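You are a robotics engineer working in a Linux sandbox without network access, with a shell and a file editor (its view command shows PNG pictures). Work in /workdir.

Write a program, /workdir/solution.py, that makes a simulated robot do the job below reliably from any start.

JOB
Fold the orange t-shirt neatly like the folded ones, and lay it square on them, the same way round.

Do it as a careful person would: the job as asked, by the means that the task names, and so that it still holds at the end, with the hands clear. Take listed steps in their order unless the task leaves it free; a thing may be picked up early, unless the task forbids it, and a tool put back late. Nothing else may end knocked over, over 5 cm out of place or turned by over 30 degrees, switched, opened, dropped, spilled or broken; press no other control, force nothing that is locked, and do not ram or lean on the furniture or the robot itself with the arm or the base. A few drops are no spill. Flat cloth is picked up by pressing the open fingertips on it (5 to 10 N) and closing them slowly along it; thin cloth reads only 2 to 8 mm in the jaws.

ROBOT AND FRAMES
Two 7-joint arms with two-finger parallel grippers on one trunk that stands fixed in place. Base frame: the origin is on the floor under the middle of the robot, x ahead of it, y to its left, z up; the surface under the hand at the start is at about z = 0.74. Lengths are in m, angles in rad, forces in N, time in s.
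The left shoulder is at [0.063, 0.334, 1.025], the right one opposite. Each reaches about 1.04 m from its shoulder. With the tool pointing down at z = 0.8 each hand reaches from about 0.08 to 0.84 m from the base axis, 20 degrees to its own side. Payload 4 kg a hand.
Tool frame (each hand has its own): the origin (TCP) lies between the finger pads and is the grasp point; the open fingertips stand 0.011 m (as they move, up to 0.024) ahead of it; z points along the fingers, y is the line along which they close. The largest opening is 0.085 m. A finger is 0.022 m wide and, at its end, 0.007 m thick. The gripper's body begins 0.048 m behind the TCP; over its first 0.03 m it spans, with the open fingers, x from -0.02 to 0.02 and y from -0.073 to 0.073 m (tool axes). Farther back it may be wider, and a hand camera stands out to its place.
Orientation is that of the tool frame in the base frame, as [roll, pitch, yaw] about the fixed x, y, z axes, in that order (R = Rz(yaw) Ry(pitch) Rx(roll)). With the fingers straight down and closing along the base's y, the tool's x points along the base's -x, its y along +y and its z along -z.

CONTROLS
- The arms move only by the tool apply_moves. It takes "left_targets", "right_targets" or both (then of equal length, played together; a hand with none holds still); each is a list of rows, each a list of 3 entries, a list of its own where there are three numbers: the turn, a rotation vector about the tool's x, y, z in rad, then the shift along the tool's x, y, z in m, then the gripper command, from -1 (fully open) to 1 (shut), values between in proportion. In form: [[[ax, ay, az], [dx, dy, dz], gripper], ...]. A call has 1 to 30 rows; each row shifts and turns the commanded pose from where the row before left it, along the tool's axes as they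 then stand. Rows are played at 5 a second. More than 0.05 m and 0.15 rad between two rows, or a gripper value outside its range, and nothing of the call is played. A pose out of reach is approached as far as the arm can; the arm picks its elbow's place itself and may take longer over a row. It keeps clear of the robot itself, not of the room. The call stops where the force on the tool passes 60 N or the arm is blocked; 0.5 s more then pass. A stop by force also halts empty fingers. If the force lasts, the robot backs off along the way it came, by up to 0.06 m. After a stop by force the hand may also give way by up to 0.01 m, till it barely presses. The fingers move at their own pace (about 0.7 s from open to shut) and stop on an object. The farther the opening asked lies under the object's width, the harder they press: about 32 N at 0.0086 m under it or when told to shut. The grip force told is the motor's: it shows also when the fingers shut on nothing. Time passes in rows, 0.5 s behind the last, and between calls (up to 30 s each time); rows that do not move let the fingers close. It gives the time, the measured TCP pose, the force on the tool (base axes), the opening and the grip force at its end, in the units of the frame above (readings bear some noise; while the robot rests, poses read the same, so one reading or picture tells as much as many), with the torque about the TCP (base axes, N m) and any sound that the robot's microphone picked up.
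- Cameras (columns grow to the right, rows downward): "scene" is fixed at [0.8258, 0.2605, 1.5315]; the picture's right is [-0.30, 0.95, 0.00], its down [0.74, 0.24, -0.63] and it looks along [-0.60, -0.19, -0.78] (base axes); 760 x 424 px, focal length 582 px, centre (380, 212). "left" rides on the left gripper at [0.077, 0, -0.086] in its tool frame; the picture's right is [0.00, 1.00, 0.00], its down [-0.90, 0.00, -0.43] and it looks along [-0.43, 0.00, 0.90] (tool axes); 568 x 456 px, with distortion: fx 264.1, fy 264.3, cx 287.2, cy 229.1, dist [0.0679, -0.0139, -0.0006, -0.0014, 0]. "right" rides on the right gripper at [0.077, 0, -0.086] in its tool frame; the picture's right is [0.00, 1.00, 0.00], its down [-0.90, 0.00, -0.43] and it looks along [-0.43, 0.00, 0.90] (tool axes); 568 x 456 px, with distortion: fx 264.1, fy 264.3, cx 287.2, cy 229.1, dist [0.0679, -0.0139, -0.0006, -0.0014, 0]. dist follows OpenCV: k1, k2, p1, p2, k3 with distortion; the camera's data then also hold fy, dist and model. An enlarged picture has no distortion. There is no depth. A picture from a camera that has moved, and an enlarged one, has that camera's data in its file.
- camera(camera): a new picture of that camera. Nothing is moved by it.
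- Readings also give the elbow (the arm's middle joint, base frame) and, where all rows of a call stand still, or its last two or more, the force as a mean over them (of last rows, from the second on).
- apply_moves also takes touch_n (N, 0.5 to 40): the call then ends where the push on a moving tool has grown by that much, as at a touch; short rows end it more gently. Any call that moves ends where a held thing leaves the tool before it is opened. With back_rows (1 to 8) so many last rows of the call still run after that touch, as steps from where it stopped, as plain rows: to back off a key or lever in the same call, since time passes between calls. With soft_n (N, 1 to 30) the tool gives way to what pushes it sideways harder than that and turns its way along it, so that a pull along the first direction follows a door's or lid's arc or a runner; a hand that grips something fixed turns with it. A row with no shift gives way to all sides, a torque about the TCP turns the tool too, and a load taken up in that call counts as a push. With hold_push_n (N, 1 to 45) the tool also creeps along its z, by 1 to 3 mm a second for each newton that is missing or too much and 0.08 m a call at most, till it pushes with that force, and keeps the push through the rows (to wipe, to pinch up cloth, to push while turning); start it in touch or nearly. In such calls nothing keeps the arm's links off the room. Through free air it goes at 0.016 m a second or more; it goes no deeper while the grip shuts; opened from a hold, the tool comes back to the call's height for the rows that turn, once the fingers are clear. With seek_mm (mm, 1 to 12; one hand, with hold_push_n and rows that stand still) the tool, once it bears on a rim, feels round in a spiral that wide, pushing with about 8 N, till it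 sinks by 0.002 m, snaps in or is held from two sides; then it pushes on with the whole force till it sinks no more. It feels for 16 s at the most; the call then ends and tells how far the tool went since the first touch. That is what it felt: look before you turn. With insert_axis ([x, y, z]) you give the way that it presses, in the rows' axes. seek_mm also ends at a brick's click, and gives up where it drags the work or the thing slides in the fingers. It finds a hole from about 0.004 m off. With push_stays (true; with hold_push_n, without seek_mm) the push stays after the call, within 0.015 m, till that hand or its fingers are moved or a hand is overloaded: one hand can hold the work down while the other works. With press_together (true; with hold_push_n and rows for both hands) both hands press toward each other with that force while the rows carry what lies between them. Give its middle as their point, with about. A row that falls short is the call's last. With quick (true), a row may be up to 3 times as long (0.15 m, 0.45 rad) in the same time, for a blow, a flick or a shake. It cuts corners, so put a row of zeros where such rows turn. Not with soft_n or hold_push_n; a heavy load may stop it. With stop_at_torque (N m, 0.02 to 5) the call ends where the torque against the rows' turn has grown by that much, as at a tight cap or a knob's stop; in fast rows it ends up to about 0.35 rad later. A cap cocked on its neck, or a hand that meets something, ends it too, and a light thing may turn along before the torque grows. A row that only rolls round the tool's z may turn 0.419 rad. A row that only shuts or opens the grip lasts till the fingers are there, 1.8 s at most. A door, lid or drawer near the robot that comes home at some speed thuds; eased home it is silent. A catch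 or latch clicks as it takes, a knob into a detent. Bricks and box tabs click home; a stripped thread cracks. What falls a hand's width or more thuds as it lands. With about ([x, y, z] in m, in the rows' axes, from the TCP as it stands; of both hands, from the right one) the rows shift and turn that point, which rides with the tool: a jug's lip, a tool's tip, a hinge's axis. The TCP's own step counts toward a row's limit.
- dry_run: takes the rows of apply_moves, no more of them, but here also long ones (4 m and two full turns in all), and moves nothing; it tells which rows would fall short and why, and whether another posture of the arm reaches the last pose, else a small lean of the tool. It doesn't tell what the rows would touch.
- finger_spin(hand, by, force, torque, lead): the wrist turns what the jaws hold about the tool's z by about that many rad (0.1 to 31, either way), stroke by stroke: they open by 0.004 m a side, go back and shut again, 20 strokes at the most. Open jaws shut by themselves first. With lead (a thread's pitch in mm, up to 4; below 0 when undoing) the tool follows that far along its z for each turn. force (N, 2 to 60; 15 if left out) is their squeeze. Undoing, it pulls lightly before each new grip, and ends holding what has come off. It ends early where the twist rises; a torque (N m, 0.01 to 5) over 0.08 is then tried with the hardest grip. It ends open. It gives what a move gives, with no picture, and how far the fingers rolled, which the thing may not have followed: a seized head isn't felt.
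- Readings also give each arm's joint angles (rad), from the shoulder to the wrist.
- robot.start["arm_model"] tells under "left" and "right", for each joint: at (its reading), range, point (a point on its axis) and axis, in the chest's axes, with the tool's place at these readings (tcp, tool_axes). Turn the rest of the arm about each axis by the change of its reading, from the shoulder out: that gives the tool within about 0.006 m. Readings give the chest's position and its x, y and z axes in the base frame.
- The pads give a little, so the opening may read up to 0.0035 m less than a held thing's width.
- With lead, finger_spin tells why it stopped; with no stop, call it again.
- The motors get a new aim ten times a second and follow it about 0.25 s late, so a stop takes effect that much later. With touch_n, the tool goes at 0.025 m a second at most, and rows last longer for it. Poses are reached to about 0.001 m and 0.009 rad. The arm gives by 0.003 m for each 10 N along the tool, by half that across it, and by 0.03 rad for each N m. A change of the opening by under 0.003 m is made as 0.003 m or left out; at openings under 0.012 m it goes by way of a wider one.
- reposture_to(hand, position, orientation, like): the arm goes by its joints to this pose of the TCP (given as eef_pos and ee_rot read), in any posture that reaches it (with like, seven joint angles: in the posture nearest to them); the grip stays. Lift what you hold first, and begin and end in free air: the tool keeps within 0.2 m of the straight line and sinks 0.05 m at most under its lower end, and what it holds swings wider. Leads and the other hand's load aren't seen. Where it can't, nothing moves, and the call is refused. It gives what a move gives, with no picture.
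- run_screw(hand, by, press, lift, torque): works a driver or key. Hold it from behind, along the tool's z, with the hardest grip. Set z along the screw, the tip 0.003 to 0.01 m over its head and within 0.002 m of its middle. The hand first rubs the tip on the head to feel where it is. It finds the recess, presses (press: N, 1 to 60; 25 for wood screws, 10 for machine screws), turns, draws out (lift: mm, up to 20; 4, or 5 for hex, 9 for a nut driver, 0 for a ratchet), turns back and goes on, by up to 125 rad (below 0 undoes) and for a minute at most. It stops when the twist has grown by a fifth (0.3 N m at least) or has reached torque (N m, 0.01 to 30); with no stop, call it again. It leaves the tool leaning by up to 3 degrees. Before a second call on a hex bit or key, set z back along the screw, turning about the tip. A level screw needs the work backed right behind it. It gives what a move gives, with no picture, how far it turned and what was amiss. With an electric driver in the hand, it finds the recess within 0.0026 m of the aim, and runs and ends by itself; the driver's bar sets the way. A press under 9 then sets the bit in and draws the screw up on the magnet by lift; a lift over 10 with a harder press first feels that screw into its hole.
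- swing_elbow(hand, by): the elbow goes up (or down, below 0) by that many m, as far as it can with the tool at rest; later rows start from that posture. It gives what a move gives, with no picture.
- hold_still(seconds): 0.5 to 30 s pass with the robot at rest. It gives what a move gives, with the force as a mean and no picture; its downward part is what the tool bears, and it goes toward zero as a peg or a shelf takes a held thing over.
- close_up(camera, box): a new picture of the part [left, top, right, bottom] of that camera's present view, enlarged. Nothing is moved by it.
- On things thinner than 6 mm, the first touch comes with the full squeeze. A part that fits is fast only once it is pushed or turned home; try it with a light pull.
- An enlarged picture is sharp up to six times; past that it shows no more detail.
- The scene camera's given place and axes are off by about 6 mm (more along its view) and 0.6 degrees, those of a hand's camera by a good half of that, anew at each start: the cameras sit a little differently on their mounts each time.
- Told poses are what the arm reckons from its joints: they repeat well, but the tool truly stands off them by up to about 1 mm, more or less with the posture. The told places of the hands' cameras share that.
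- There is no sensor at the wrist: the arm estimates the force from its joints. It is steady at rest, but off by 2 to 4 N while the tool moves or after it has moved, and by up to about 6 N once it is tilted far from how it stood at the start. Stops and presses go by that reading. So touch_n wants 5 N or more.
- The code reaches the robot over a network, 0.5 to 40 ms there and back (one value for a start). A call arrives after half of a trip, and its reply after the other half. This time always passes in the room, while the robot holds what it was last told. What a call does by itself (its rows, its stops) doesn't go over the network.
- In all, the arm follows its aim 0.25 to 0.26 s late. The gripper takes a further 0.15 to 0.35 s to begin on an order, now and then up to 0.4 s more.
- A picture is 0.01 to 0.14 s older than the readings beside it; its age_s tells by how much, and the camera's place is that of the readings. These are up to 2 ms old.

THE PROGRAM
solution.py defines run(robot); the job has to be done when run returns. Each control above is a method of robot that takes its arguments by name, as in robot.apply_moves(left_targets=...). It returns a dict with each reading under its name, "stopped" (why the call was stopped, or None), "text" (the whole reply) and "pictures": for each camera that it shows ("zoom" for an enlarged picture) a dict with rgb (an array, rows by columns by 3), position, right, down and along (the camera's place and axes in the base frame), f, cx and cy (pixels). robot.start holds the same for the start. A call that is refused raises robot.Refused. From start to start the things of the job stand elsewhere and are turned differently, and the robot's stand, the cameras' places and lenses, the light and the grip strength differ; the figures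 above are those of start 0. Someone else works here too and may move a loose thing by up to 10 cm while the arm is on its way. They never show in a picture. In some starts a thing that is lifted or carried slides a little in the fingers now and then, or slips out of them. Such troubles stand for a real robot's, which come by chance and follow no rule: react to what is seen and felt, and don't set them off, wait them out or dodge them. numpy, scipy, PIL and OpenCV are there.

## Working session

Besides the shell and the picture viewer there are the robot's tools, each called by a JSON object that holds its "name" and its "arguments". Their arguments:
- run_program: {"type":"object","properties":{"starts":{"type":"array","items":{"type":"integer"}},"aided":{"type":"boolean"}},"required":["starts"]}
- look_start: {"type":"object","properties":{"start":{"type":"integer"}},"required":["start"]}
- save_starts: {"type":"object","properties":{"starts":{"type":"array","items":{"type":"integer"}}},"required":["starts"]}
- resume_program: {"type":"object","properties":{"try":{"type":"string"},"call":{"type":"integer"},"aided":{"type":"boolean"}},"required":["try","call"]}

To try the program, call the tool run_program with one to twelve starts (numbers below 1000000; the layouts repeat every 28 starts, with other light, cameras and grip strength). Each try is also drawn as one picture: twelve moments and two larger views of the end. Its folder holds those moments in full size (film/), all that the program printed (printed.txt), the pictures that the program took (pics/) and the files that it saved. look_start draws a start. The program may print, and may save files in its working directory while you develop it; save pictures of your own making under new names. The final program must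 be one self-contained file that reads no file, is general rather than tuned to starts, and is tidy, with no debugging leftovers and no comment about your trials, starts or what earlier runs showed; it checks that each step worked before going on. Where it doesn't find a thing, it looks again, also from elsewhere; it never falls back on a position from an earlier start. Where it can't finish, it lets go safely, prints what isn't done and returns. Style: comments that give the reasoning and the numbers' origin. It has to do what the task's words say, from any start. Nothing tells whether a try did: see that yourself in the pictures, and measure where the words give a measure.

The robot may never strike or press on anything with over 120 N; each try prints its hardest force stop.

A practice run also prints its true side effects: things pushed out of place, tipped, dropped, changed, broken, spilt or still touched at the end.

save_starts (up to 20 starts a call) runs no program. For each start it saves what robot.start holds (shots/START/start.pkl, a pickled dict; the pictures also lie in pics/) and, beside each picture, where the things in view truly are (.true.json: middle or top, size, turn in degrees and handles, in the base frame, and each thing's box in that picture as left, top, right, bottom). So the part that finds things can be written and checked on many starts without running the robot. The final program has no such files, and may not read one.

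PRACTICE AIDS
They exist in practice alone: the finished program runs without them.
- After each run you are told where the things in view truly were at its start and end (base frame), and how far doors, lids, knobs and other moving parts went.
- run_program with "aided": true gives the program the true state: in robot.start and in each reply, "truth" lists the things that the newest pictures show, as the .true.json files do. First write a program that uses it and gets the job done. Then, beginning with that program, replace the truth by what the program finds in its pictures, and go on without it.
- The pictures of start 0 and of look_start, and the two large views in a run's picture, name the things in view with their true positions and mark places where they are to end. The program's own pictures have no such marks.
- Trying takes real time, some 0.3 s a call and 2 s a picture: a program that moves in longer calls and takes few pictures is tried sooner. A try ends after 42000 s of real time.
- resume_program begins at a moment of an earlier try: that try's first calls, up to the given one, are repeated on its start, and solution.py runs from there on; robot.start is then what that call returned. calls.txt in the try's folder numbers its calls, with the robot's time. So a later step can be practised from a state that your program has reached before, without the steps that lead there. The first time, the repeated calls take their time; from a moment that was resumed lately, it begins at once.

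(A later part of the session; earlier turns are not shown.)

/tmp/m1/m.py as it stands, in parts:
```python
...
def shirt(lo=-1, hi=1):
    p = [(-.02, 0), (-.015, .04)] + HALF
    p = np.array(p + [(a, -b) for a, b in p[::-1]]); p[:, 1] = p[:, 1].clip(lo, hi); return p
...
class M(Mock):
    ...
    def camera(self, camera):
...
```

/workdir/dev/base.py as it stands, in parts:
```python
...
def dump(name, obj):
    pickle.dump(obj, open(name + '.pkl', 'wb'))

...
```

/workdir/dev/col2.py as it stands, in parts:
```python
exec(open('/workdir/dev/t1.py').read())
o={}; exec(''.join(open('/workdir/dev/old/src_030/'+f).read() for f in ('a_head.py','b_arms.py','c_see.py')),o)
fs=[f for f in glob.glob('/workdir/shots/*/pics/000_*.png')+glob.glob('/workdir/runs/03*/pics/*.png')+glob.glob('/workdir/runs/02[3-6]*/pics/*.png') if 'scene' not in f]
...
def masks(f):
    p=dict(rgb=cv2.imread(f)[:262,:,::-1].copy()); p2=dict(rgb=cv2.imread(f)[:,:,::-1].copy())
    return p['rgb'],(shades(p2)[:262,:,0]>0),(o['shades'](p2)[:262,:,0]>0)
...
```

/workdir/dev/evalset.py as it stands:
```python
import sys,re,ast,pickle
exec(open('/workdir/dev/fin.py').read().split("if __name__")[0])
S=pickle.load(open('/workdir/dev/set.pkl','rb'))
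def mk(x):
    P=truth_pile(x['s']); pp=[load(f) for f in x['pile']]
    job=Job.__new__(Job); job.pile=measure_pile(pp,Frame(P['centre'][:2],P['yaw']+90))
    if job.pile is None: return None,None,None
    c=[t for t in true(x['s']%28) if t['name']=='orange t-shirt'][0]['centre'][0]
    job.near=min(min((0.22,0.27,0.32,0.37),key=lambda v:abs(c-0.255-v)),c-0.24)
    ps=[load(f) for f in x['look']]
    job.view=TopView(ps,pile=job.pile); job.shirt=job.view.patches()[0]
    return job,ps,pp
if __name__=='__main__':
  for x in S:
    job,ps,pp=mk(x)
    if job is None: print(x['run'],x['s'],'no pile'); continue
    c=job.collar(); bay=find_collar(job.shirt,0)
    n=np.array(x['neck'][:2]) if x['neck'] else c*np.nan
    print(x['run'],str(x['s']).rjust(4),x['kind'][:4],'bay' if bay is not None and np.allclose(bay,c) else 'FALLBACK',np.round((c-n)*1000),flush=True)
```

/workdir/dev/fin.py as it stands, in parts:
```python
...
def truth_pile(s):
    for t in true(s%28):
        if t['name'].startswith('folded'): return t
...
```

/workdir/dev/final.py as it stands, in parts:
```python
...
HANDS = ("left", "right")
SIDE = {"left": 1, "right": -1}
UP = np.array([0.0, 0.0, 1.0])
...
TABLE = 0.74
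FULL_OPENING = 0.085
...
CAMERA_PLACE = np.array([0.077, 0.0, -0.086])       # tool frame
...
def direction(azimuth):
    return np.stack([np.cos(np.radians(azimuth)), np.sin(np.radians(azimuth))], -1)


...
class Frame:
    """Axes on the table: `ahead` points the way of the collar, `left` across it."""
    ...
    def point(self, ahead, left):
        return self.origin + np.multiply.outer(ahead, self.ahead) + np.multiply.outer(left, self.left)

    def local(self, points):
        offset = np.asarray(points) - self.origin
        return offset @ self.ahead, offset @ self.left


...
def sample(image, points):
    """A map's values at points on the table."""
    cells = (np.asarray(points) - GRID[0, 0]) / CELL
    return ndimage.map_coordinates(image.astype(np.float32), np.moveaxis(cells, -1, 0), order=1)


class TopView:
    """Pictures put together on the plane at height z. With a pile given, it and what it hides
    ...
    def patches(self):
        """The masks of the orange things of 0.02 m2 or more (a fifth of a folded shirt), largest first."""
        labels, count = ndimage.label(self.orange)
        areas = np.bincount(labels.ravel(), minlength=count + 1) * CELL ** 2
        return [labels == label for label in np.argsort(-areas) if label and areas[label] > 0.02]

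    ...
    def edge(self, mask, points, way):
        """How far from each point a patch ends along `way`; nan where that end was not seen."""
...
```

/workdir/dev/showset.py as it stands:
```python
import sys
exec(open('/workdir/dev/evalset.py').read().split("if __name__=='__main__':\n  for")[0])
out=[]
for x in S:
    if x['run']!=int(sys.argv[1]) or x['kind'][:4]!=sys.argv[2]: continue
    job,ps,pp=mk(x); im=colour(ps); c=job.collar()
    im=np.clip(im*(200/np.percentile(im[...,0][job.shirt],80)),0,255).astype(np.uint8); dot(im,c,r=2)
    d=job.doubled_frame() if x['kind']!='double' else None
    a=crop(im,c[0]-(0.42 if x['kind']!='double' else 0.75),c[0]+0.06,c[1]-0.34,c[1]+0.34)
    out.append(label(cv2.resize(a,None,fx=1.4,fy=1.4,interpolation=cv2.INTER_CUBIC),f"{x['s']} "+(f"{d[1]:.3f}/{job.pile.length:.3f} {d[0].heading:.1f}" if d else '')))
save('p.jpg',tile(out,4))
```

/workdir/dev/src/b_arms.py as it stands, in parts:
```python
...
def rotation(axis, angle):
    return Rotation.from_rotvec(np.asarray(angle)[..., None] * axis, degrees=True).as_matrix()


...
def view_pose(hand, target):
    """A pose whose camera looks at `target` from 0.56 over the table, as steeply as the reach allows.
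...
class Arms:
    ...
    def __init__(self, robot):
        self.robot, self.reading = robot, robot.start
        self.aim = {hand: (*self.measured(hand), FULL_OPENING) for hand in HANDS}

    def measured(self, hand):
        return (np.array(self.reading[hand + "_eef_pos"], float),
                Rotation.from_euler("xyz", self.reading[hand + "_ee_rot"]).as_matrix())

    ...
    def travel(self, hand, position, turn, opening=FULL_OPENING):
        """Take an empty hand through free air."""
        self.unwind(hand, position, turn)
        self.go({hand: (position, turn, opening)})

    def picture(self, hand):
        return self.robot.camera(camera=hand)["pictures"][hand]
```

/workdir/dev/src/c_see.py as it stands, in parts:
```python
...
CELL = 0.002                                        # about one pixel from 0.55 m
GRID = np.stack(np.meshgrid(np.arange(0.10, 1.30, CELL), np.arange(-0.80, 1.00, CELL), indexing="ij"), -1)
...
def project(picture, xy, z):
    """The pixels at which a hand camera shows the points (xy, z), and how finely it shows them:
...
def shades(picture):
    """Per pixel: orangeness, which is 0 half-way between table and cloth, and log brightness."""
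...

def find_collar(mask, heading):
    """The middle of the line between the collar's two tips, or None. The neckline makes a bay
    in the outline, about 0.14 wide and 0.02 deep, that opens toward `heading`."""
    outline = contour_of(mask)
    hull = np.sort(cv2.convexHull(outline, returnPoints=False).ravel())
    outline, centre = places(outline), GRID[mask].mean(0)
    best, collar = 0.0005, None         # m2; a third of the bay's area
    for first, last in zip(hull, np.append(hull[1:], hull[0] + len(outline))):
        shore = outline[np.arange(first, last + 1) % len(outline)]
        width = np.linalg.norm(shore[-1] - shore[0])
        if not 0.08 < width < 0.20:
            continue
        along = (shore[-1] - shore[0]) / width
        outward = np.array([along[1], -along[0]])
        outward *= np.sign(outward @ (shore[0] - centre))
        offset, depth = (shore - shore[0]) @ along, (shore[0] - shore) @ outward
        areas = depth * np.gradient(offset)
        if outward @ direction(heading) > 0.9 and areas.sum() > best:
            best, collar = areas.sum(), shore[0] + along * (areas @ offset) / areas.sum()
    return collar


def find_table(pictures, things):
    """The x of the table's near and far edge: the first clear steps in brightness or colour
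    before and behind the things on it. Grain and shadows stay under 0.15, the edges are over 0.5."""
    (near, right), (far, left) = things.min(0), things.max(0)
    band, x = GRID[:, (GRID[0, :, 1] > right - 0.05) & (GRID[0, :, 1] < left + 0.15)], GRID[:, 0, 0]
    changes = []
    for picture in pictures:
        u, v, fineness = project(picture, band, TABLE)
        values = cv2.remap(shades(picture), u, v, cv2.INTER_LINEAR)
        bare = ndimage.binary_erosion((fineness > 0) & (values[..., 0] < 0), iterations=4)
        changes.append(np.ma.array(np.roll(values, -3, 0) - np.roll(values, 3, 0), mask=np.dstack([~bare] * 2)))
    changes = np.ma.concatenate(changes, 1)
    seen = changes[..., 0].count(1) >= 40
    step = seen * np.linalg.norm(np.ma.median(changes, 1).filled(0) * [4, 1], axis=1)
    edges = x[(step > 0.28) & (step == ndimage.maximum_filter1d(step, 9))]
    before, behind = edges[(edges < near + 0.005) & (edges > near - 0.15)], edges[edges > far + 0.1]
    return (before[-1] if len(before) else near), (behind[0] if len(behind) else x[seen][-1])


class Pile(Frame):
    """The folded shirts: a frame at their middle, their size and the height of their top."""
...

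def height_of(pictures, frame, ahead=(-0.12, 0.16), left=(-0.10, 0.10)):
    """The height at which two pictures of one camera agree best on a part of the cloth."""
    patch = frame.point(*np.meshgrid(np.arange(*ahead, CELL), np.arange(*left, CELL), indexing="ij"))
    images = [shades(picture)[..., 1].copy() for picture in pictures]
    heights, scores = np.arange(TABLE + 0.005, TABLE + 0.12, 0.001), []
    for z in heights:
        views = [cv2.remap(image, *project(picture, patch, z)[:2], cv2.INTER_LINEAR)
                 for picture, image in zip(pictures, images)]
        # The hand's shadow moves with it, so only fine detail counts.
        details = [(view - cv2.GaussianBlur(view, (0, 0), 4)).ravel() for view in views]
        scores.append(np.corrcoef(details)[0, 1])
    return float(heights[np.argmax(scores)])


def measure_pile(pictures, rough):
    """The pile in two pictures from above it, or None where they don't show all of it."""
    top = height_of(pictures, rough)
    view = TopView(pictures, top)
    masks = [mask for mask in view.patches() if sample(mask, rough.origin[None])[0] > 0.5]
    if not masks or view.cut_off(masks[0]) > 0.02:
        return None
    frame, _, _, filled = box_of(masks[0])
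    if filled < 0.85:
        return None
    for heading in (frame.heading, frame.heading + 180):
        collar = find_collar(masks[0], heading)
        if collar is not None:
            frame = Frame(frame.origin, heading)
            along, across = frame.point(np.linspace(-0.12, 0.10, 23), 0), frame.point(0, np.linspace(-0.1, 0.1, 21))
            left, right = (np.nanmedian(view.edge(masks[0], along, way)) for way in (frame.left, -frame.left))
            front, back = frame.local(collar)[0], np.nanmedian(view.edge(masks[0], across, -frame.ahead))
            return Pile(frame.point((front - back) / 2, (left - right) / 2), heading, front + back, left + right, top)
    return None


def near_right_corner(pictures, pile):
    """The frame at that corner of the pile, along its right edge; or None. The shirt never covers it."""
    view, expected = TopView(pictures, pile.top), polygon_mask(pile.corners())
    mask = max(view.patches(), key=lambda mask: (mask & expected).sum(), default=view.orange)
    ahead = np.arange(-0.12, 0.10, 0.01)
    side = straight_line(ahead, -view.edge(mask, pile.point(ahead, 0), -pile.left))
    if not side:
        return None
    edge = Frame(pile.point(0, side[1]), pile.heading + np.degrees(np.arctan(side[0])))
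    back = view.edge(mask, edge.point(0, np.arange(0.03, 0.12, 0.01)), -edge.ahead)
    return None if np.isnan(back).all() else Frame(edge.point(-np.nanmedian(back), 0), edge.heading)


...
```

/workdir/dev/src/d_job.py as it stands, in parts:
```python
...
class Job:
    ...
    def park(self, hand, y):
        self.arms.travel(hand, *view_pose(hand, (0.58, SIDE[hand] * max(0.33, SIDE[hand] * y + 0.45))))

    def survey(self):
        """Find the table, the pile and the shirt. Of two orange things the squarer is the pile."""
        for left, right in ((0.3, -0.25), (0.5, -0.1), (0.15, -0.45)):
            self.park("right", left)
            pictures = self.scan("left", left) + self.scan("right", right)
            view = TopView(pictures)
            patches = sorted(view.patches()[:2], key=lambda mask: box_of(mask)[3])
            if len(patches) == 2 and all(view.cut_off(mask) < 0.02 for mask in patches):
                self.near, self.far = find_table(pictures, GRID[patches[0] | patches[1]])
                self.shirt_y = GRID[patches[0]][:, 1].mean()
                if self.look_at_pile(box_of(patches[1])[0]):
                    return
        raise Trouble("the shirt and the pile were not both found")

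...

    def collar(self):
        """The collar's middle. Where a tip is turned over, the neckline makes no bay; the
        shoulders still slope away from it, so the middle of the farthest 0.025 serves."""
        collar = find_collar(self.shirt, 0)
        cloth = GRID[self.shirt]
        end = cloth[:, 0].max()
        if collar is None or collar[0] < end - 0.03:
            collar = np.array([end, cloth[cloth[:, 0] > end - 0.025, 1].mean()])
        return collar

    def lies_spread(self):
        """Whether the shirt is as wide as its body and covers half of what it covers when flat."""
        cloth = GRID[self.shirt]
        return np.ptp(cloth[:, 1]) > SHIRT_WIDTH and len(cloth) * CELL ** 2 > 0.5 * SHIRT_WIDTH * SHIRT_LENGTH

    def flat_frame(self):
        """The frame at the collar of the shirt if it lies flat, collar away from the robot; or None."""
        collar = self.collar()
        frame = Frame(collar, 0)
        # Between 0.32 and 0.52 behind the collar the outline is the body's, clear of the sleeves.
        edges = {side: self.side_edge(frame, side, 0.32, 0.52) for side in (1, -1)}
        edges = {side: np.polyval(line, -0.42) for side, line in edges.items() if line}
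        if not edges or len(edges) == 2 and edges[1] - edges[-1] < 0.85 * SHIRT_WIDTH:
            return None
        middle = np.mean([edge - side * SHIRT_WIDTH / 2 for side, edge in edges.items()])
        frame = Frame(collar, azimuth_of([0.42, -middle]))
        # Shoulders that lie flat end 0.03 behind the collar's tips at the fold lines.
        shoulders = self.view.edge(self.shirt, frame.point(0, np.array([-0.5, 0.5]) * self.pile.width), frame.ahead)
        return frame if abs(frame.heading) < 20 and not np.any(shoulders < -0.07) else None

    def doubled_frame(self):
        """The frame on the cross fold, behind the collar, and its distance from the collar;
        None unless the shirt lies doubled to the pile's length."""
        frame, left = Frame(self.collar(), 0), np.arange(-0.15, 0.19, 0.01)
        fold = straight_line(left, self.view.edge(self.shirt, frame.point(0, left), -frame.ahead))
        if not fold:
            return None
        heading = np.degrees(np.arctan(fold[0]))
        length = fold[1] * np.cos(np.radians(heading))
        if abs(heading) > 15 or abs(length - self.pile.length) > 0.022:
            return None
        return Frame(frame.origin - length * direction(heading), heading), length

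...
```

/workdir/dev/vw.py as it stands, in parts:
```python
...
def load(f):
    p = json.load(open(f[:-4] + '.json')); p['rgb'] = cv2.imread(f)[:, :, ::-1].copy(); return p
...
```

View /workdir/v/p.jpg

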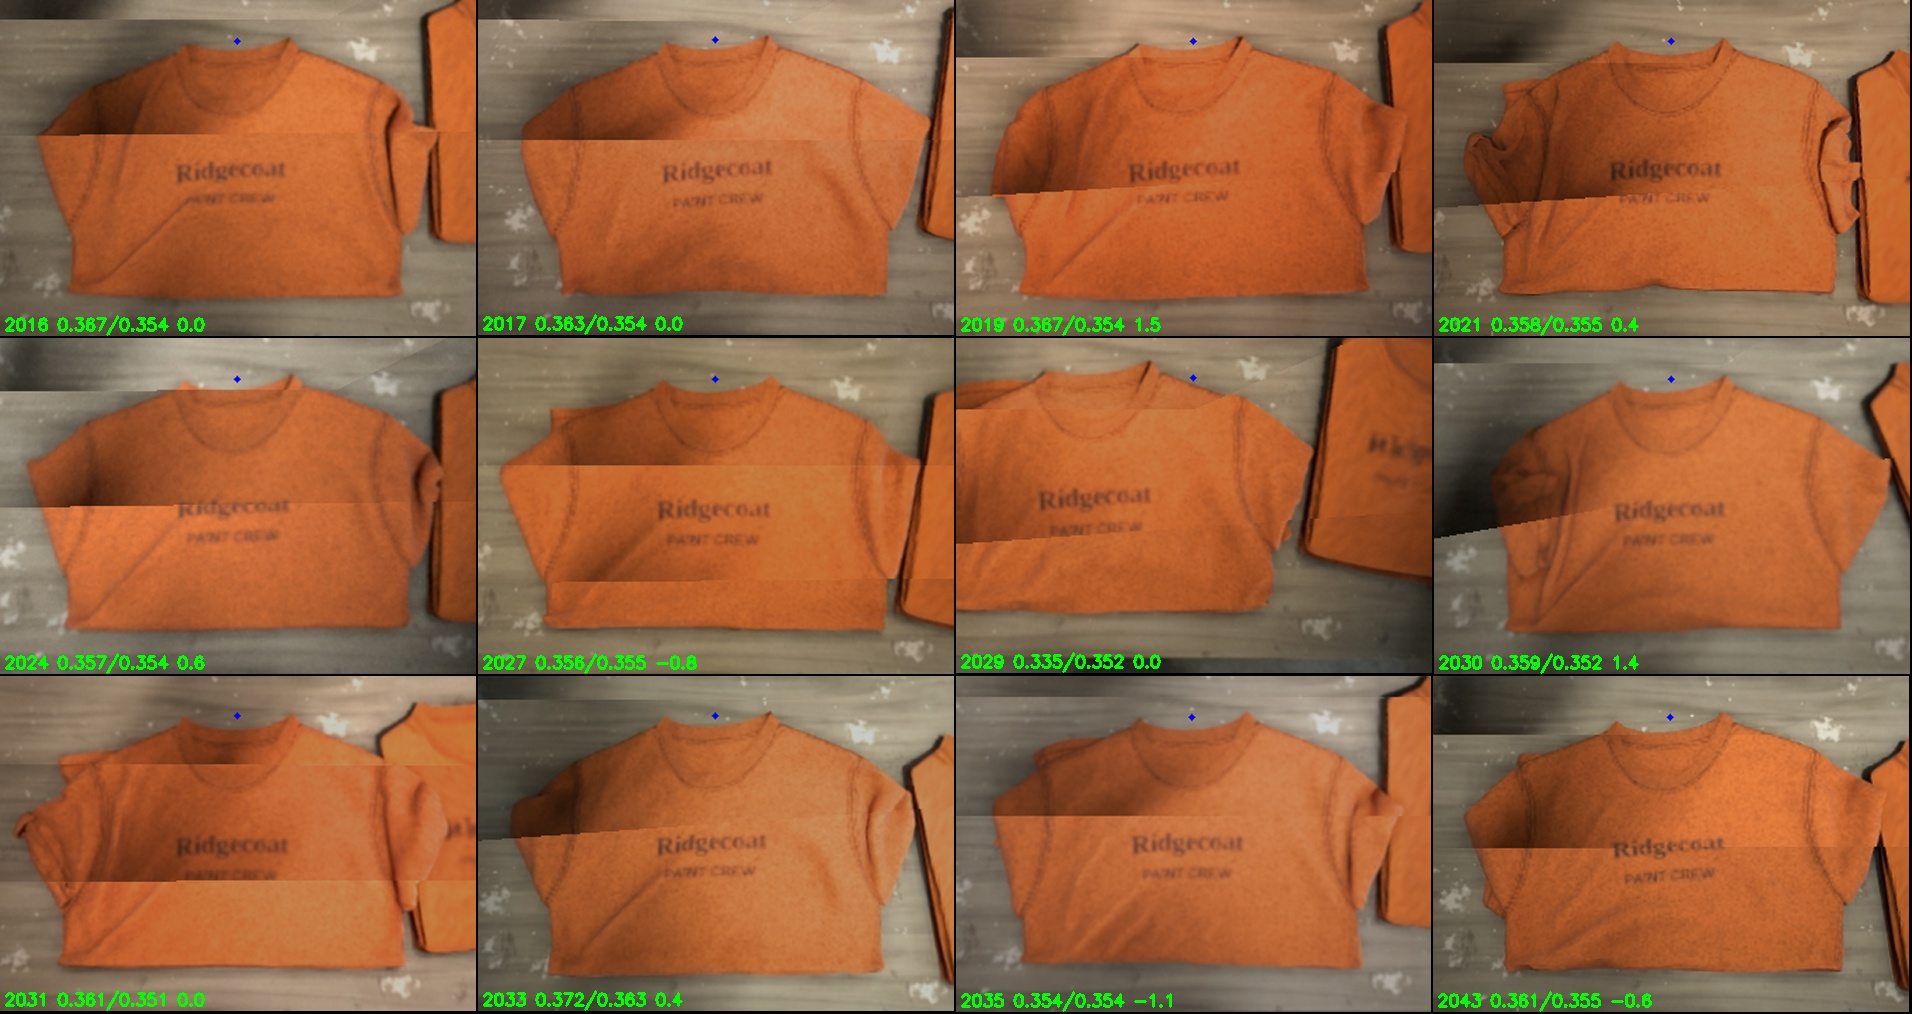

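```bash
cd /workdir && cat > dev/ed.py <<'E'
def edit(p,pairs):
    p='/workdir/dev/src/'+p; s=open(p).read()
    for a,b in pairs:
        assert s.count(a)==1,(a,s.count(a)); s=s.replace(a,b)
    open(p,'w').write(s)
E
cd dev && python - <<'E'
from ed import edit
edit('d_job.py',[('''        """The collar's middle. Where a tip is turned over, the neckline makes no bay; the
        shoulders still slope away from it, so the middle of the farthest 0.025 serves."""
        collar = find_collar(self.shirt, 0)
        cloth = GRID[self.shirt]
        end = cloth[:, 0].max()
        if collar is None or collar[0] < end - 0.03:
''','''        """The collar's middle. The shoulders make bays too, so only a strip along the middle of the
        chest is searched. Where a tip is turned over, the neckline may make no bay; the shoulders
        still slope away from it, so the middle of the farthest 0.025 serves."""
        chest = GRID[self.shirt & (GRID[..., 0] > GRID[self.shirt][:, 0].max() - 0.3)]
        strip = self.shirt & (abs(GRID[..., 1] - chest[:, 1].mean()) < 0.13)
        collar, cloth = find_collar(strip, 0), GRID[strip]
        end = cloth[:, 0].max()
        if collar is None or collar[0] < end - 0.02:
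'''),
('''    def survey(self):
        """Find the table, the pile and the shirt. Of two orange things the squarer is the pile."""
''','''    def calibrate(self, hand):
        """A camera sits a little off its told place, and so shows the table shifted by up to 0.01.
        That shift turns with the hand; two pictures from one spot, a third of a turn apart, give it."""
        position, turn = view_pose(hand, (0.48, 0.25 * SIDE[hand]))
        eye, spins, pictures = position + turn @ CAMERA_PLACE, rotation(UP, [-60, 60]), []
        for spin in spins:
            self.arms.travel(hand, eye - spin @ turn @ CAMERA_PLACE, spin @ turn)
            pictures.append(self.arms.picture(hand))
        shift = np.linalg.solve((spins[1] - spins[0])[:2, :2], shift_between(pictures, eye[:2]))
        self.arms.camera_offset[hand] = -turn.T @ [*shift, 0]

    def survey(self):
        """Find the table, the pile and the shirt. Of two orange things the squarer is the pile."""
        self.park("right", 0.0)
        for hand in HANDS:
            self.calibrate(hand)
''')])
edit('b_arms.py',[('''        self.aim = {hand: (*self.measured(hand), FULL_OPENING) for hand in HANDS}
''','''        self.aim = {hand: (*self.measured(hand), FULL_OPENING) for hand in HANDS}
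        self.camera_offset = {hand: np.zeros(3) for hand in HANDS}      # from its told place, tool frame
'''),
('''        return self.robot.camera(camera=hand)["pictures"][hand]
''','''        picture = self.robot.camera(camera=hand)["pictures"][hand]
        return {**picture, "position": picture["position"] + self.aim[hand][1] @ self.camera_offset[hand]}
''')])
edit('c_see.py',[('''def height_of(pictures, frame''','''def detail(picture, brightness, patch, z):
    """A patch of the plane at height z. The hand's shadow moves with it, so only fine detail is kept."""
    view = cv2.remap(brightness, *project(picture, patch, z)[:2], cv2.INTER_LINEAR)
    return view - cv2.GaussianBlur(view, (0, 0), 4)


def shift_between(pictures, centre):
    """How far the second of two pictures from one spot shows the table from where the first does;
    nothing if they hardly agree. They are compared 0.15 round `centre`, shifted by up to 0.03."""
    steps = np.arange(-90, 91) * CELL
    patch = Frame(centre, 0).point(*np.meshgrid(steps, steps, indexing="ij"))
    first, second = (detail(picture, shades(picture)[..., 1].copy(), patch, TABLE) for picture in pictures)
    scores = cv2.matchTemplate(second, first[15:-15, 15:-15], cv2.TM_CCOEFF_NORMED)
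    scores = cv2.resize(scores, None, fx=5, fy=5, interpolation=cv2.INTER_CUBIC)
    best = np.array(np.unravel_index(np.argmax(scores), scores.shape))
    return (best - (len(scores) - 1) / 2) * CELL / 5 * (scores.max() > 0.3)


def height_of(pictures, frame'''),
('''        views = [cv2.remap(image, *project(picture, patch, z)[:2], cv2.INTER_LINEAR)
                 for picture, image in zip(pictures, images)]
        # The hand's shadow moves with it, so only fine detail counts.
        details = [(view - cv2.GaussianBlur(view, (0, 0), 4)).ravel() for view in views]
''','''        details = [detail(picture, image, patch, z).ravel() for picture, image in zip(pictures, images)]
''')])
E
cd ..; cp /tmp/ev.txt /tmp/ev0.txt; sed -i 's/bay=find_collar(job.shirt,0)/ch=GRID[job.shirt \& (GRID[...,0]>GRID[job.shirt][:,0].max()-0.3)][:,1].mean(); bay=find_collar(job.shirt\&(abs(GRID[...,1]-ch)<0.13),0)/; s/np.round((c-n)\*1000),flush/np.round((c-n)*1000),"|",round((c[1]-ch)*1000),round((c[0]-GRID[job.shirt][:,0].max())*1000),flush/' dev/evalset.py; python dev/evalset.py > /tmp/ev.txt; diff <(sed 's/ |.*//' /tmp/ev.txt) /tmp/ev0.txt; grep -E "^36" /tmp/ev.txt | paste - -; awk -F'|' '{print $2}' /tmp/ev.txt | sort -n | sed -n '1,4p;140,143p' | paste -s; awk '{print $NF}' /tmp/ev.txt | sort -n | head -5 | paste -s
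```

```text
10c10
< 25   15 fold bay [15. 22.]
---
> 25   15 fold bay [21.  4.]
17c17
< 25   25 fold bay [19. 14.]
---
> 25   25 fold bay [23.  7.]
27c27
< 26   11 fold bay [ 8. 18.]
---
> 26   11 fold bay [14. -1.]
33c33
< 26   15 fold bay [14. 12.]
---
> 26   15 fold bay [18.  3.]
36c36
< 26   19 fold bay [ 6. 14.]
---
> 26   19 fold bay [12. -2.]
36 2016 doub bay [nan nan] | 10 -5	36 2016 fold bay [nan nan] | -3 -3
36 2017 doub bay [nan nan] | -33 -1	36 2017 fold bay [nan nan] | 6 -5
36 2019 doub bay [nan nan] | 8 0	36 2019 fold bay [nan nan] | -2 -5
36 2021 doub bay [nan nan] | -5 -1	36 2021 fold bay [nan nan] | -11 -2
36 2024 doub bay [nan nan] | 2 -4	36 2024 fold bay [nan nan] | -6 -5
36 2027 doub bay [nan nan] | 9 -4	36 2027 fold bay [nan nan] | -7 -2
36 2029 doub bay [nan nan] | -28 -2	36 2029 fold bay [nan nan] | -8 -6
36 2030 doub bay [nan nan] | 5 -1	36 2030 fold bay [nan nan] | 19 -5
36 2031 doub bay [nan nan] | 29 -12	36 2031 fold bay [nan nan] | -35 -1
36 2033 doub bay [nan nan] | 4 -3	36 2033 fold bay [nan nan] | 1 -3
36 2035 doub bay [nan nan] | 0 -3	36 2035 fold bay [nan nan] | -9 -4
36 2043 doub bay [nan nan] | -20 -3	36 2043 fold bay [nan nan] | 2 -7
 -80 -13	 -65 -6	 -63 -4	 -59 -6	 19 -5	 20 -4	 22 -4	 29 -12
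-13	-12	-9	-8	-7
```

```bash
cd /workdir/dev && python - <<'E'
from ed import edit
s=open('src/d_job.py').read()
a=s.index('        """The collar\'s middle. The shoulders make bays'); b=s.index('    def lies_spread')
s=s[:a]+'''        """The collar's middle. The shoulders slope away from it, so it is roughly the middle of the
        farthest 0.025. They make bays of their own, so the neckline's is sought only close by;
        where a tip is turned over there may be none."""
        cloth = GRID[self.shirt]
        end = cloth[:, 0].max()
        rough = np.array([end, np.median(cloth[cloth[:, 0] > end - 0.025, 1])])
        collar = find_collar(self.shirt & (abs(GRID[..., 1] - rough[1]) < 0.14), 0)
        return collar if collar is not None and np.all(abs(collar - rough) < (0.02, 0.06)) else rough

'''+s[b:]
open('src/d_job.py','w').write(s)
s=open('evalset.py').read()
a=s.index('ch=GRID[job.shirt'); b=s.index('\n',a)
s=s[:a]+"cl=GRID[job.shirt]; ch=np.median(cl[cl[:,0]>cl[:,0].max()-0.025,1]); bay=find_collar(job.shirt&(abs(GRID[...,1]-ch)<0.14),0)"+s[b:]
open('evalset.py','w').write(s)
E
cd ..; python dev/evalset.py > /tmp/ev.txt; diff <(sed 's/ |.*//' /tmp/ev.txt) /tmp/ev0.txt; grep -E "^36" /tmp/ev.txt | paste - -; awk -F'|' '{print $2}' /tmp/ev.txt | sort -n | sed -n '1,4p;140,143p' | paste -s; grep -c FALL /tmp/ev.txt
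```

```text
4c4
< 25   11 fold FALLBACK [ 20. -67.]
---
> 25   11 fold bay [12.  2.]
10c10
< 25   15 fold FALLBACK [28. 74.]
---
> 25   15 fold bay [21.  4.]
22c22
< 25    7 doub FALLBACK [ 31. -57.]
---
> 25    7 doub bay [26.  4.]
32c32
< 26   15 doub FALLBACK [ 24. -57.]
---
> 26   15 doub bay [17.  8.]
63c63
< 30   23 fold FALLBACK [ 26. -69.]
---
> 30   23 fold bay [19.  1.]
136c136
< 36 2031 doub FALLBACK [nan nan]
---
> 36 2031 doub bay [nan nan]
143c143
< 36 2043 fold FALLBACK [nan nan]
---
> 36 2043 fold bay [nan nan]
36 2016 doub bay [nan nan] | 37 -5	36 2016 fold bay [nan nan] | 22 -3
36 2017 doub bay [nan nan] | -4 -1	36 2017 fold bay [nan nan] | 38 -5
36 2019 doub bay [nan nan] | 2 0	36 2019 fold bay [nan nan] | 24 -5
36 2021 doub bay [nan nan] | -7 -1	36 2021 fold bay [nan nan] | 22 -2
36 2024 doub bay [nan nan] | 53 -4	36 2024 fold bay [nan nan] | 48 -5
36 2027 doub bay [nan nan] | 51 -4	36 2027 fold bay [nan nan] | 38 -2
36 2029 doub bay [nan nan] | 8 -2	36 2029 fold bay [nan nan] | 30 -6
36 2030 doub bay [nan nan] | -8 -1	36 2030 fold bay [nan nan] | 48 -5
36 2031 doub FALLBACK [nan nan] | 0 0	36 2031 fold bay [nan nan] | 22 -1
36 2033 doub bay [nan nan] | 26 -3	36 2033 fold bay [nan nan] | 35 -3
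36 2035 doub bay [nan nan] | 33 -3	36 2035 fold bay [nan nan] | 51 -4
36 2043 doub bay [nan nan] | 22 -3	36 2043 fold FALLBACK [nan nan] | 0 0
 -57 -5	 -46 -3	 -38 -4	 -22 -1	 59 -5	 59 -6	 60 -6	 60 -9
7
```

```bash
cd /workdir && cat > dev/prof.py <<'E'
import sys
exec(open('/workdir/dev/evalset.py').read().split("if __name__=='__main__':\n  for")[0])
R=[]; left=np.arange(-0.3,0.3001,CELL); seen=set()
for x in S:
    job,ps,pp=mk(x); c=find_collar(job.shirt,0)
    if (x['s'],x['kind'][0])==(2029,'f'): c=c+[0.017,0.142]
    R.append((x['kind'],x['s'],job.view.edge(job.shirt,Frame(c,0).point(0,left),direction(0))))
    if (x['run'],x['s']) not in seen:
        seen.add((x['run'],x['s'])); p=job.pile; v=TopView(pp,p.top); m=[m for m in v.patches() if sample(m,p.origin[None])[0]>.5][0]
        R.append(('pile',x['s'],v.edge(m,p.point(p.length/2,left),p.ahead)))
        R.append(('back',x['s'],v.edge(m,p.point(-p.length/2,left),-p.ahead)))
pickle.dump(R,open('/workdir/dev/prof.pkl','wb'))
E
python dev/prof.py; cat > dev/prof2.py <<'E'
import pickle,numpy as np,cv2
R=pickle.load(open('/workdir/dev/prof.pkl','rb')); left=np.arange(-0.3,0.3001,0.002)
ims=[]
for k in ('double','fold_onto_pile','pile'):
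    im=np.full((330,1800,3),255,np.uint8); P=[r[2] for r in R if r[0]==k]
    for r in R:
        if r[0]!=k: continue
        p=r[2]; ok=np.isfinite(p); pts=np.c_[(0.3-left[ok])*3000,60-p[ok]*3000].astype(np.int32)
        cv2.polylines(im,[pts],False,(255,0,0) if r[1]==2029 else (150,150,150),1)
    m=np.nanmedian(P,0); ok=np.isfinite(m); cv2.polylines(im,[np.c_[(0.3-left[ok])*3000,60-m[ok]*3000].astype(np.int32)],False,(0,0,0),2)
    ims.append(im); print(k,np.round((m[150:215:2]+m[150:85:-2])*500).tolist())
cv2.imwrite('/workdir/v/p.jpg',np.vstack(ims)[...,::-1])
E
python dev/prof2.py 2>/dev/null
```

```text
double [-17.0, -17.0, -17.0, -17.0, -16.0, -16.0, -15.0, -15.0, -14.0, -14.0, -13.0, -12.0, -10.0, -10.0, -8.0, -7.0, -4.0, -1.0, 0.0, 0.0, -2.0, -6.0, -10.0, -13.0, -16.0, -18.0, -19.0, -20.0, -22.0, -23.0, -25.0, -26.0, -28.0]
fold_onto_pile [-17.0, -17.0, -17.0, -17.0, -17.0, -16.0, -16.0, -15.0, -15.0, -14.0, -14.0, -12.0, -11.0, -10.0, -9.0, -8.0, -6.0, -3.0, 0.0, 1.0, -0.0, -4.0, -7.0, -11.0, -13.0, -15.0, -17.0, -19.0, -20.0, -22.0, -23.0, -25.0, -26.0]
pile [-12.0, -12.0, -12.0, -12.0, -12.0, -12.0, -11.0, -10.0, -10.0, -9.0, -9.0, -8.0, -7.0, -6.0, -5.0, -3.0, -2.0, -1.0, -0.0, -1.0, -4.0, -7.0, -11.0, -14.0, -16.0, -17.0, -19.0, -20.0, -21.0, -23.0, -24.0, -24.0, -26.0]
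```

View /workdir/v/p.jpg

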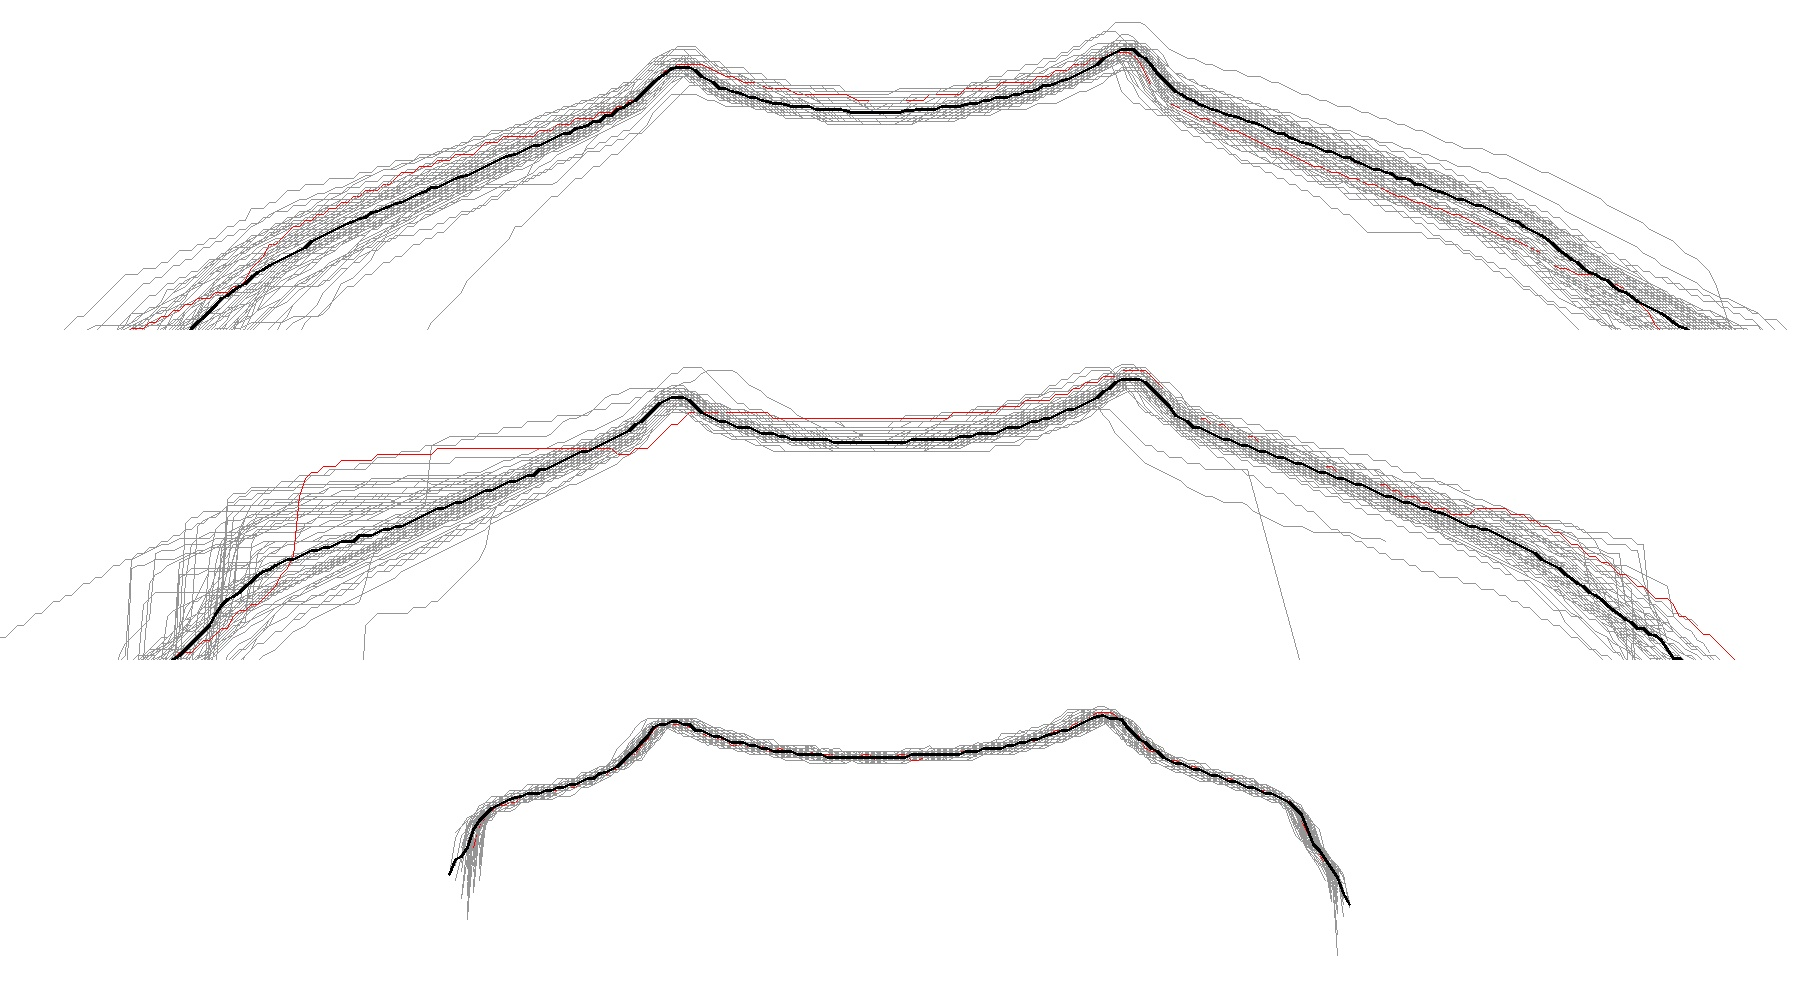

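```bash
cd /workdir && cat > dev/prof3.py <<'E'
import pickle,numpy as np
R=pickle.load(open('/workdir/dev/prof.pkl','rb')); left=np.arange(-0.3,0.3001,0.002); CELL=0.002
across=np.arange(-55,56)*CELL
NECK=np.interp(abs(across),(0,0.04,0.06,0.074,0.094,0.11),(-0.016,-0.012,-0.007,0.001,-0.012,-0.019))
def fit(p):
    rest=np.lib.stride_tricks.sliding_window_view(p,len(across))-NECK
    ahead=rest.mean(1); slope=rest@across/(across@across)
    mis=abs(rest-ahead[:,None]-slope[:,None]*across).mean(1)
    mis[~(ahead>np.nanmax(p)-0.025)]=1
    mis=np.nan_to_num(mis,nan=1); b=np.argmin(mis); far=abs(np.arange(len(mis))-b)>15
    return left[b+55]*1000,ahead[b]*1000,mis[b]*1000,mis[far].min()*1000
for k in ('double','fold_onto_pile','pile','back'):
    F=np.array([fit(r[2]) for r in R if r[0]==k]); ss=[r[1] for r in R if r[0]==k]
    print(k,len(F),'mean',F.mean(0).round(1),'min',F.min(0).round(1),'max',F.max(0).round(1), 'nan in window',sum(np.isnan(r[2][95:206]).any() for r in R if r[0]==k))
    if k!='back':
        for i in np.argsort(-F[:,2])[:4]: print('    ',ss[i],F[i].round(1))
E
python dev/prof3.py
```

```text
double 70 mean [ 1.1 -1.1  1.7  6.4] min [-4.  -3.2  0.8  4. ] max [10.   1.5  4.4  7.7] nan in window 0
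     2017 [10.   1.5  4.4  5.8]
     1015 [8.  1.  3.7 6.1]
     13 [6.  1.4 3.4 5.9]
     13 [ 2.  -1.1  3.4  6.2]
fold_onto_pile 73 mean [-1.6 -1.1  1.5  6. ] min [-154.   -18.5    0.8    3.1] max [12.   2.5  3.6  8. ] nan in window 2
     15 [12.   0.6  3.6  6.2]
     1015 [10.   1.6  3.2  5.2]
     2019 [8.  2.3 3.2 4.6]
     2029 [-154.   -18.5    3.     3.1]
pile 70 mean [3.8 0.8 2.3 7.4] min [ 0.  -0.2  1.9  6.9] max [12.   2.1  3.   8. ] nan in window 0
     2 [6.  0.2 3.  7.8]
     14 [12.  -0.2  3.   6.9]
     14 [ 4.  -0.2  2.9  8. ]
     2031 [4.  0.6 2.8 7. ]
back 70 mean [-14.5  10.2   4.    4.3] min [-28.    8.9   3.7   4. ] max [28.  11.5  4.3  4.6] nan in window 0
```

```bash
cd /workdir/dev && python - <<'E'
from ed import edit
s=open('src/d_job.py').read()
a=s.index('    def collar(self):'); b=s.index('    def lies_spread')
s=s[:a]+s[b:]
s=s.replace("        collar = self.collar()\n","        collar = find_collar(self.shirt, 0)[1]\n").replace("Frame(self.collar(), 0)","Frame(find_collar(self.shirt, 0)[1], 0)")
open('src/d_job.py','w').write(s)
s=open('src/c_see.py').read()
a=s.index('def find_collar'); b=s.index('def find_table')
s=s[:a]+'''def find_collar(mask, heading):
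    """Fit a collar's outline to the end of a patch that faces `heading`. Gives the misfit (0.002 at
    a collar, 0.005 at a straight edge) and the middle of the line between the collar's two tips."""
    frame = Frame(GRID[mask].mean(0), heading)
    ahead, left = frame.local(GRID[mask])
    outline = ndimage.maximum(ahead, np.round(left / CELL).astype(int) + 1000, np.arange(-150, 151) + 1000)
    # As seen from above, the tips stand 0.148 apart and 0.017 beyond the back of the neck.
    across = np.arange(-55, 56) * CELL
    shape = np.interp(abs(across), (0, 0.04, 0.06, 0.074, 0.094, 0.11), (-0.018, -0.014, -0.009, -0.001, -0.014, -0.021))
    rests = np.lib.stride_tricks.sliding_window_view(outline, len(across)) - shape
    ends, slopes = rests.mean(1), rests @ across / (across @ across)
    # A shoulder can look much alike, but it lies 0.02 or more behind the patch's very end.
    misfits = abs(rests - ends[:, None] - slopes[:, None] * across).mean(1) + 0.1 * (outline.max() - ends)
    best = np.argmin(misfits)
    return misfits[best], frame.point(ends[best], (best - len(misfits) // 2) * CELL)


'''+s[b:]
a=s.index('    for heading in (frame.heading, frame.heading + 180):'); b=s.index('def near_right_corner')
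s=s[:a]+'''    (_, collar), heading = min(((find_collar(masks[0], heading), heading) for heading in (frame.heading, frame.heading + 180)),
                               key=lambda fit: fit[0][0])
    frame = Frame(frame.origin, heading)
    along, across = frame.point(np.linspace(-0.12, 0.10, 23), 0), frame.point(0, np.linspace(-0.1, 0.1, 21))
    left, right = (np.nanmedian(view.edge(masks[0], along, way)) for way in (frame.left, -frame.left))
    front, back = frame.local(collar)[0], np.nanmedian(view.edge(masks[0], across, -frame.ahead))
    return Pile(frame.point((front - back) / 2, (left - right) / 2), heading, front + back, left + right, top)


'''+s[b:]
s=s.replace('''    (_, collar), heading = min(((find_collar(masks[0], heading), heading) for heading in (frame.heading, frame.heading + 180)),
                               key=lambda fit: fit[0][0])
    frame = Frame(frame.origin, heading)
''','''    heading = min((frame.heading, frame.heading + 180), key=lambda heading: find_collar(masks[0], heading)[0])
    frame, collar = Frame(frame.origin, heading), find_collar(masks[0], heading)[1]
''')
open('src/c_see.py','w').write(s)
s=open('evalset.py').read()
a=s.index("    c=job.collar()")
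s=s[:a]+'''    m,c=find_collar(job.shirt,0)
    n=np.array(x['neck'][:2]) if x['neck'] else c*np.nan
    p=job.pile; P=truth_pile(x['s']); T=Frame(P['centre'][:2],P['yaw']+90)
    v=TopView(pp,p.top); mk_=[q for q in v.patches() if sample(q,p.origin[None])[0]>.5][0]; f=find_collar(mk_,p.heading)
    fr=job.flat_frame() if x['kind']=='double' else job.doubled_frame()
    print(x['run'],x['s'],x['kind'][:4],*np.round((c-n)*1000),round(m*1000,1),'pile',*np.round(np.array([*T.local(p.origin),*T.local(f[1]),p.length,p.width])*1000),round(p.heading-T.heading,1),round(f[0]*1000,1),round(find_collar(mk_,p.heading+180)[0]*1000,1),int(fr is not None),round(fr[1]*1000) if type(fr) is tuple else 0,*np.round(c,3),flush=True)
'''
open('evalset.py','w').write(s)
E
sed -i 's/c=job.collar()/c=find_collar(job.shirt,0)[1]/' showset.py
cd ..; python dev/evalset.py > /tmp/ev.txt; python - <<'E'
import numpy as np,re
L=[l.split() for l in open('/tmp/ev.txt')]; O=[re.findall(r'-?\d+|nan',l.split('[')[1]) for l in open('/tmp/ev0.txt')]
A=np.array([[float(v) for v in l[3:6]+l[7:]] for l in L]); O=np.array(O,float)
np.set_printoptions(suppress=True,linewidth=200)
print('dx dy mis | pile x y collar x y len wid head mis back ok length')
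for f in (np.nanmean,np.nanstd,np.nanmin,np.nanmax): print(f(A,0).round(1))
D=A[:,:2]-O; print('new-old',np.nanmean(D,0),np.nanmin(D,0),np.nanmax(D,0),'old sd',np.nanstd(O,0))
for l,a in zip(L,A):
    if a[12]==0 or l[1]=='2029' or abs(a[1])>10: print(*l)
E
```

```text
dx dy mis | pile x y collar x y len wid head mis back ok length
[ 18.1   3.1   1.9  -2.5  -4.2 165.9  -0.8 356.4 276.7   5.    2.2   3.    1.  179.4   0.8   0.1]
[  4.4   3.    0.7   4.2   3.9  60.3   5.8   1.6   1.9  29.5   0.3   0.1   0.1 180.8   0.1   0.1]
[   9.    -4.     1.   -12.   -12.  -190.   -23.   353.   273.    -1.6    1.7    2.7    0.     0.     0.6   -0.1]
[ 26.   10.    4.3   7.    6.  188.   23.  365.  282.  179.3   3.    3.3   1.  381.    1.    0.5]
new-old [0.10084034 0.55462185] [-2. -6.] [ 4. 13.] old sd [4.71718331 3.64936224]
25 11 fold 12.0 0.0 1.6 pile -4.0 -8.0 176.0 -5.0 358.0 278.0 1.1 1.7 3.1 0 0 0.836 0.209
25 15 fold 21.0 10.0 3.2 pile -8.0 -8.0 171.0 -4.0 357.0 279.0 -1.3 2.6 2.9 0 0 0.803 0.302
36 2029 doub nan nan 2.7 pile -4.0 -1.0 173.0 0.0 354.0 274.0 -0.7 2.4 2.9 1 0 0.94 0.074
36 2029 fold nan nan 3.3 pile -4.0 -1.0 173.0 0.0 354.0 274.0 -0.7 2.4 2.9 1 356 0.74 0.09
```

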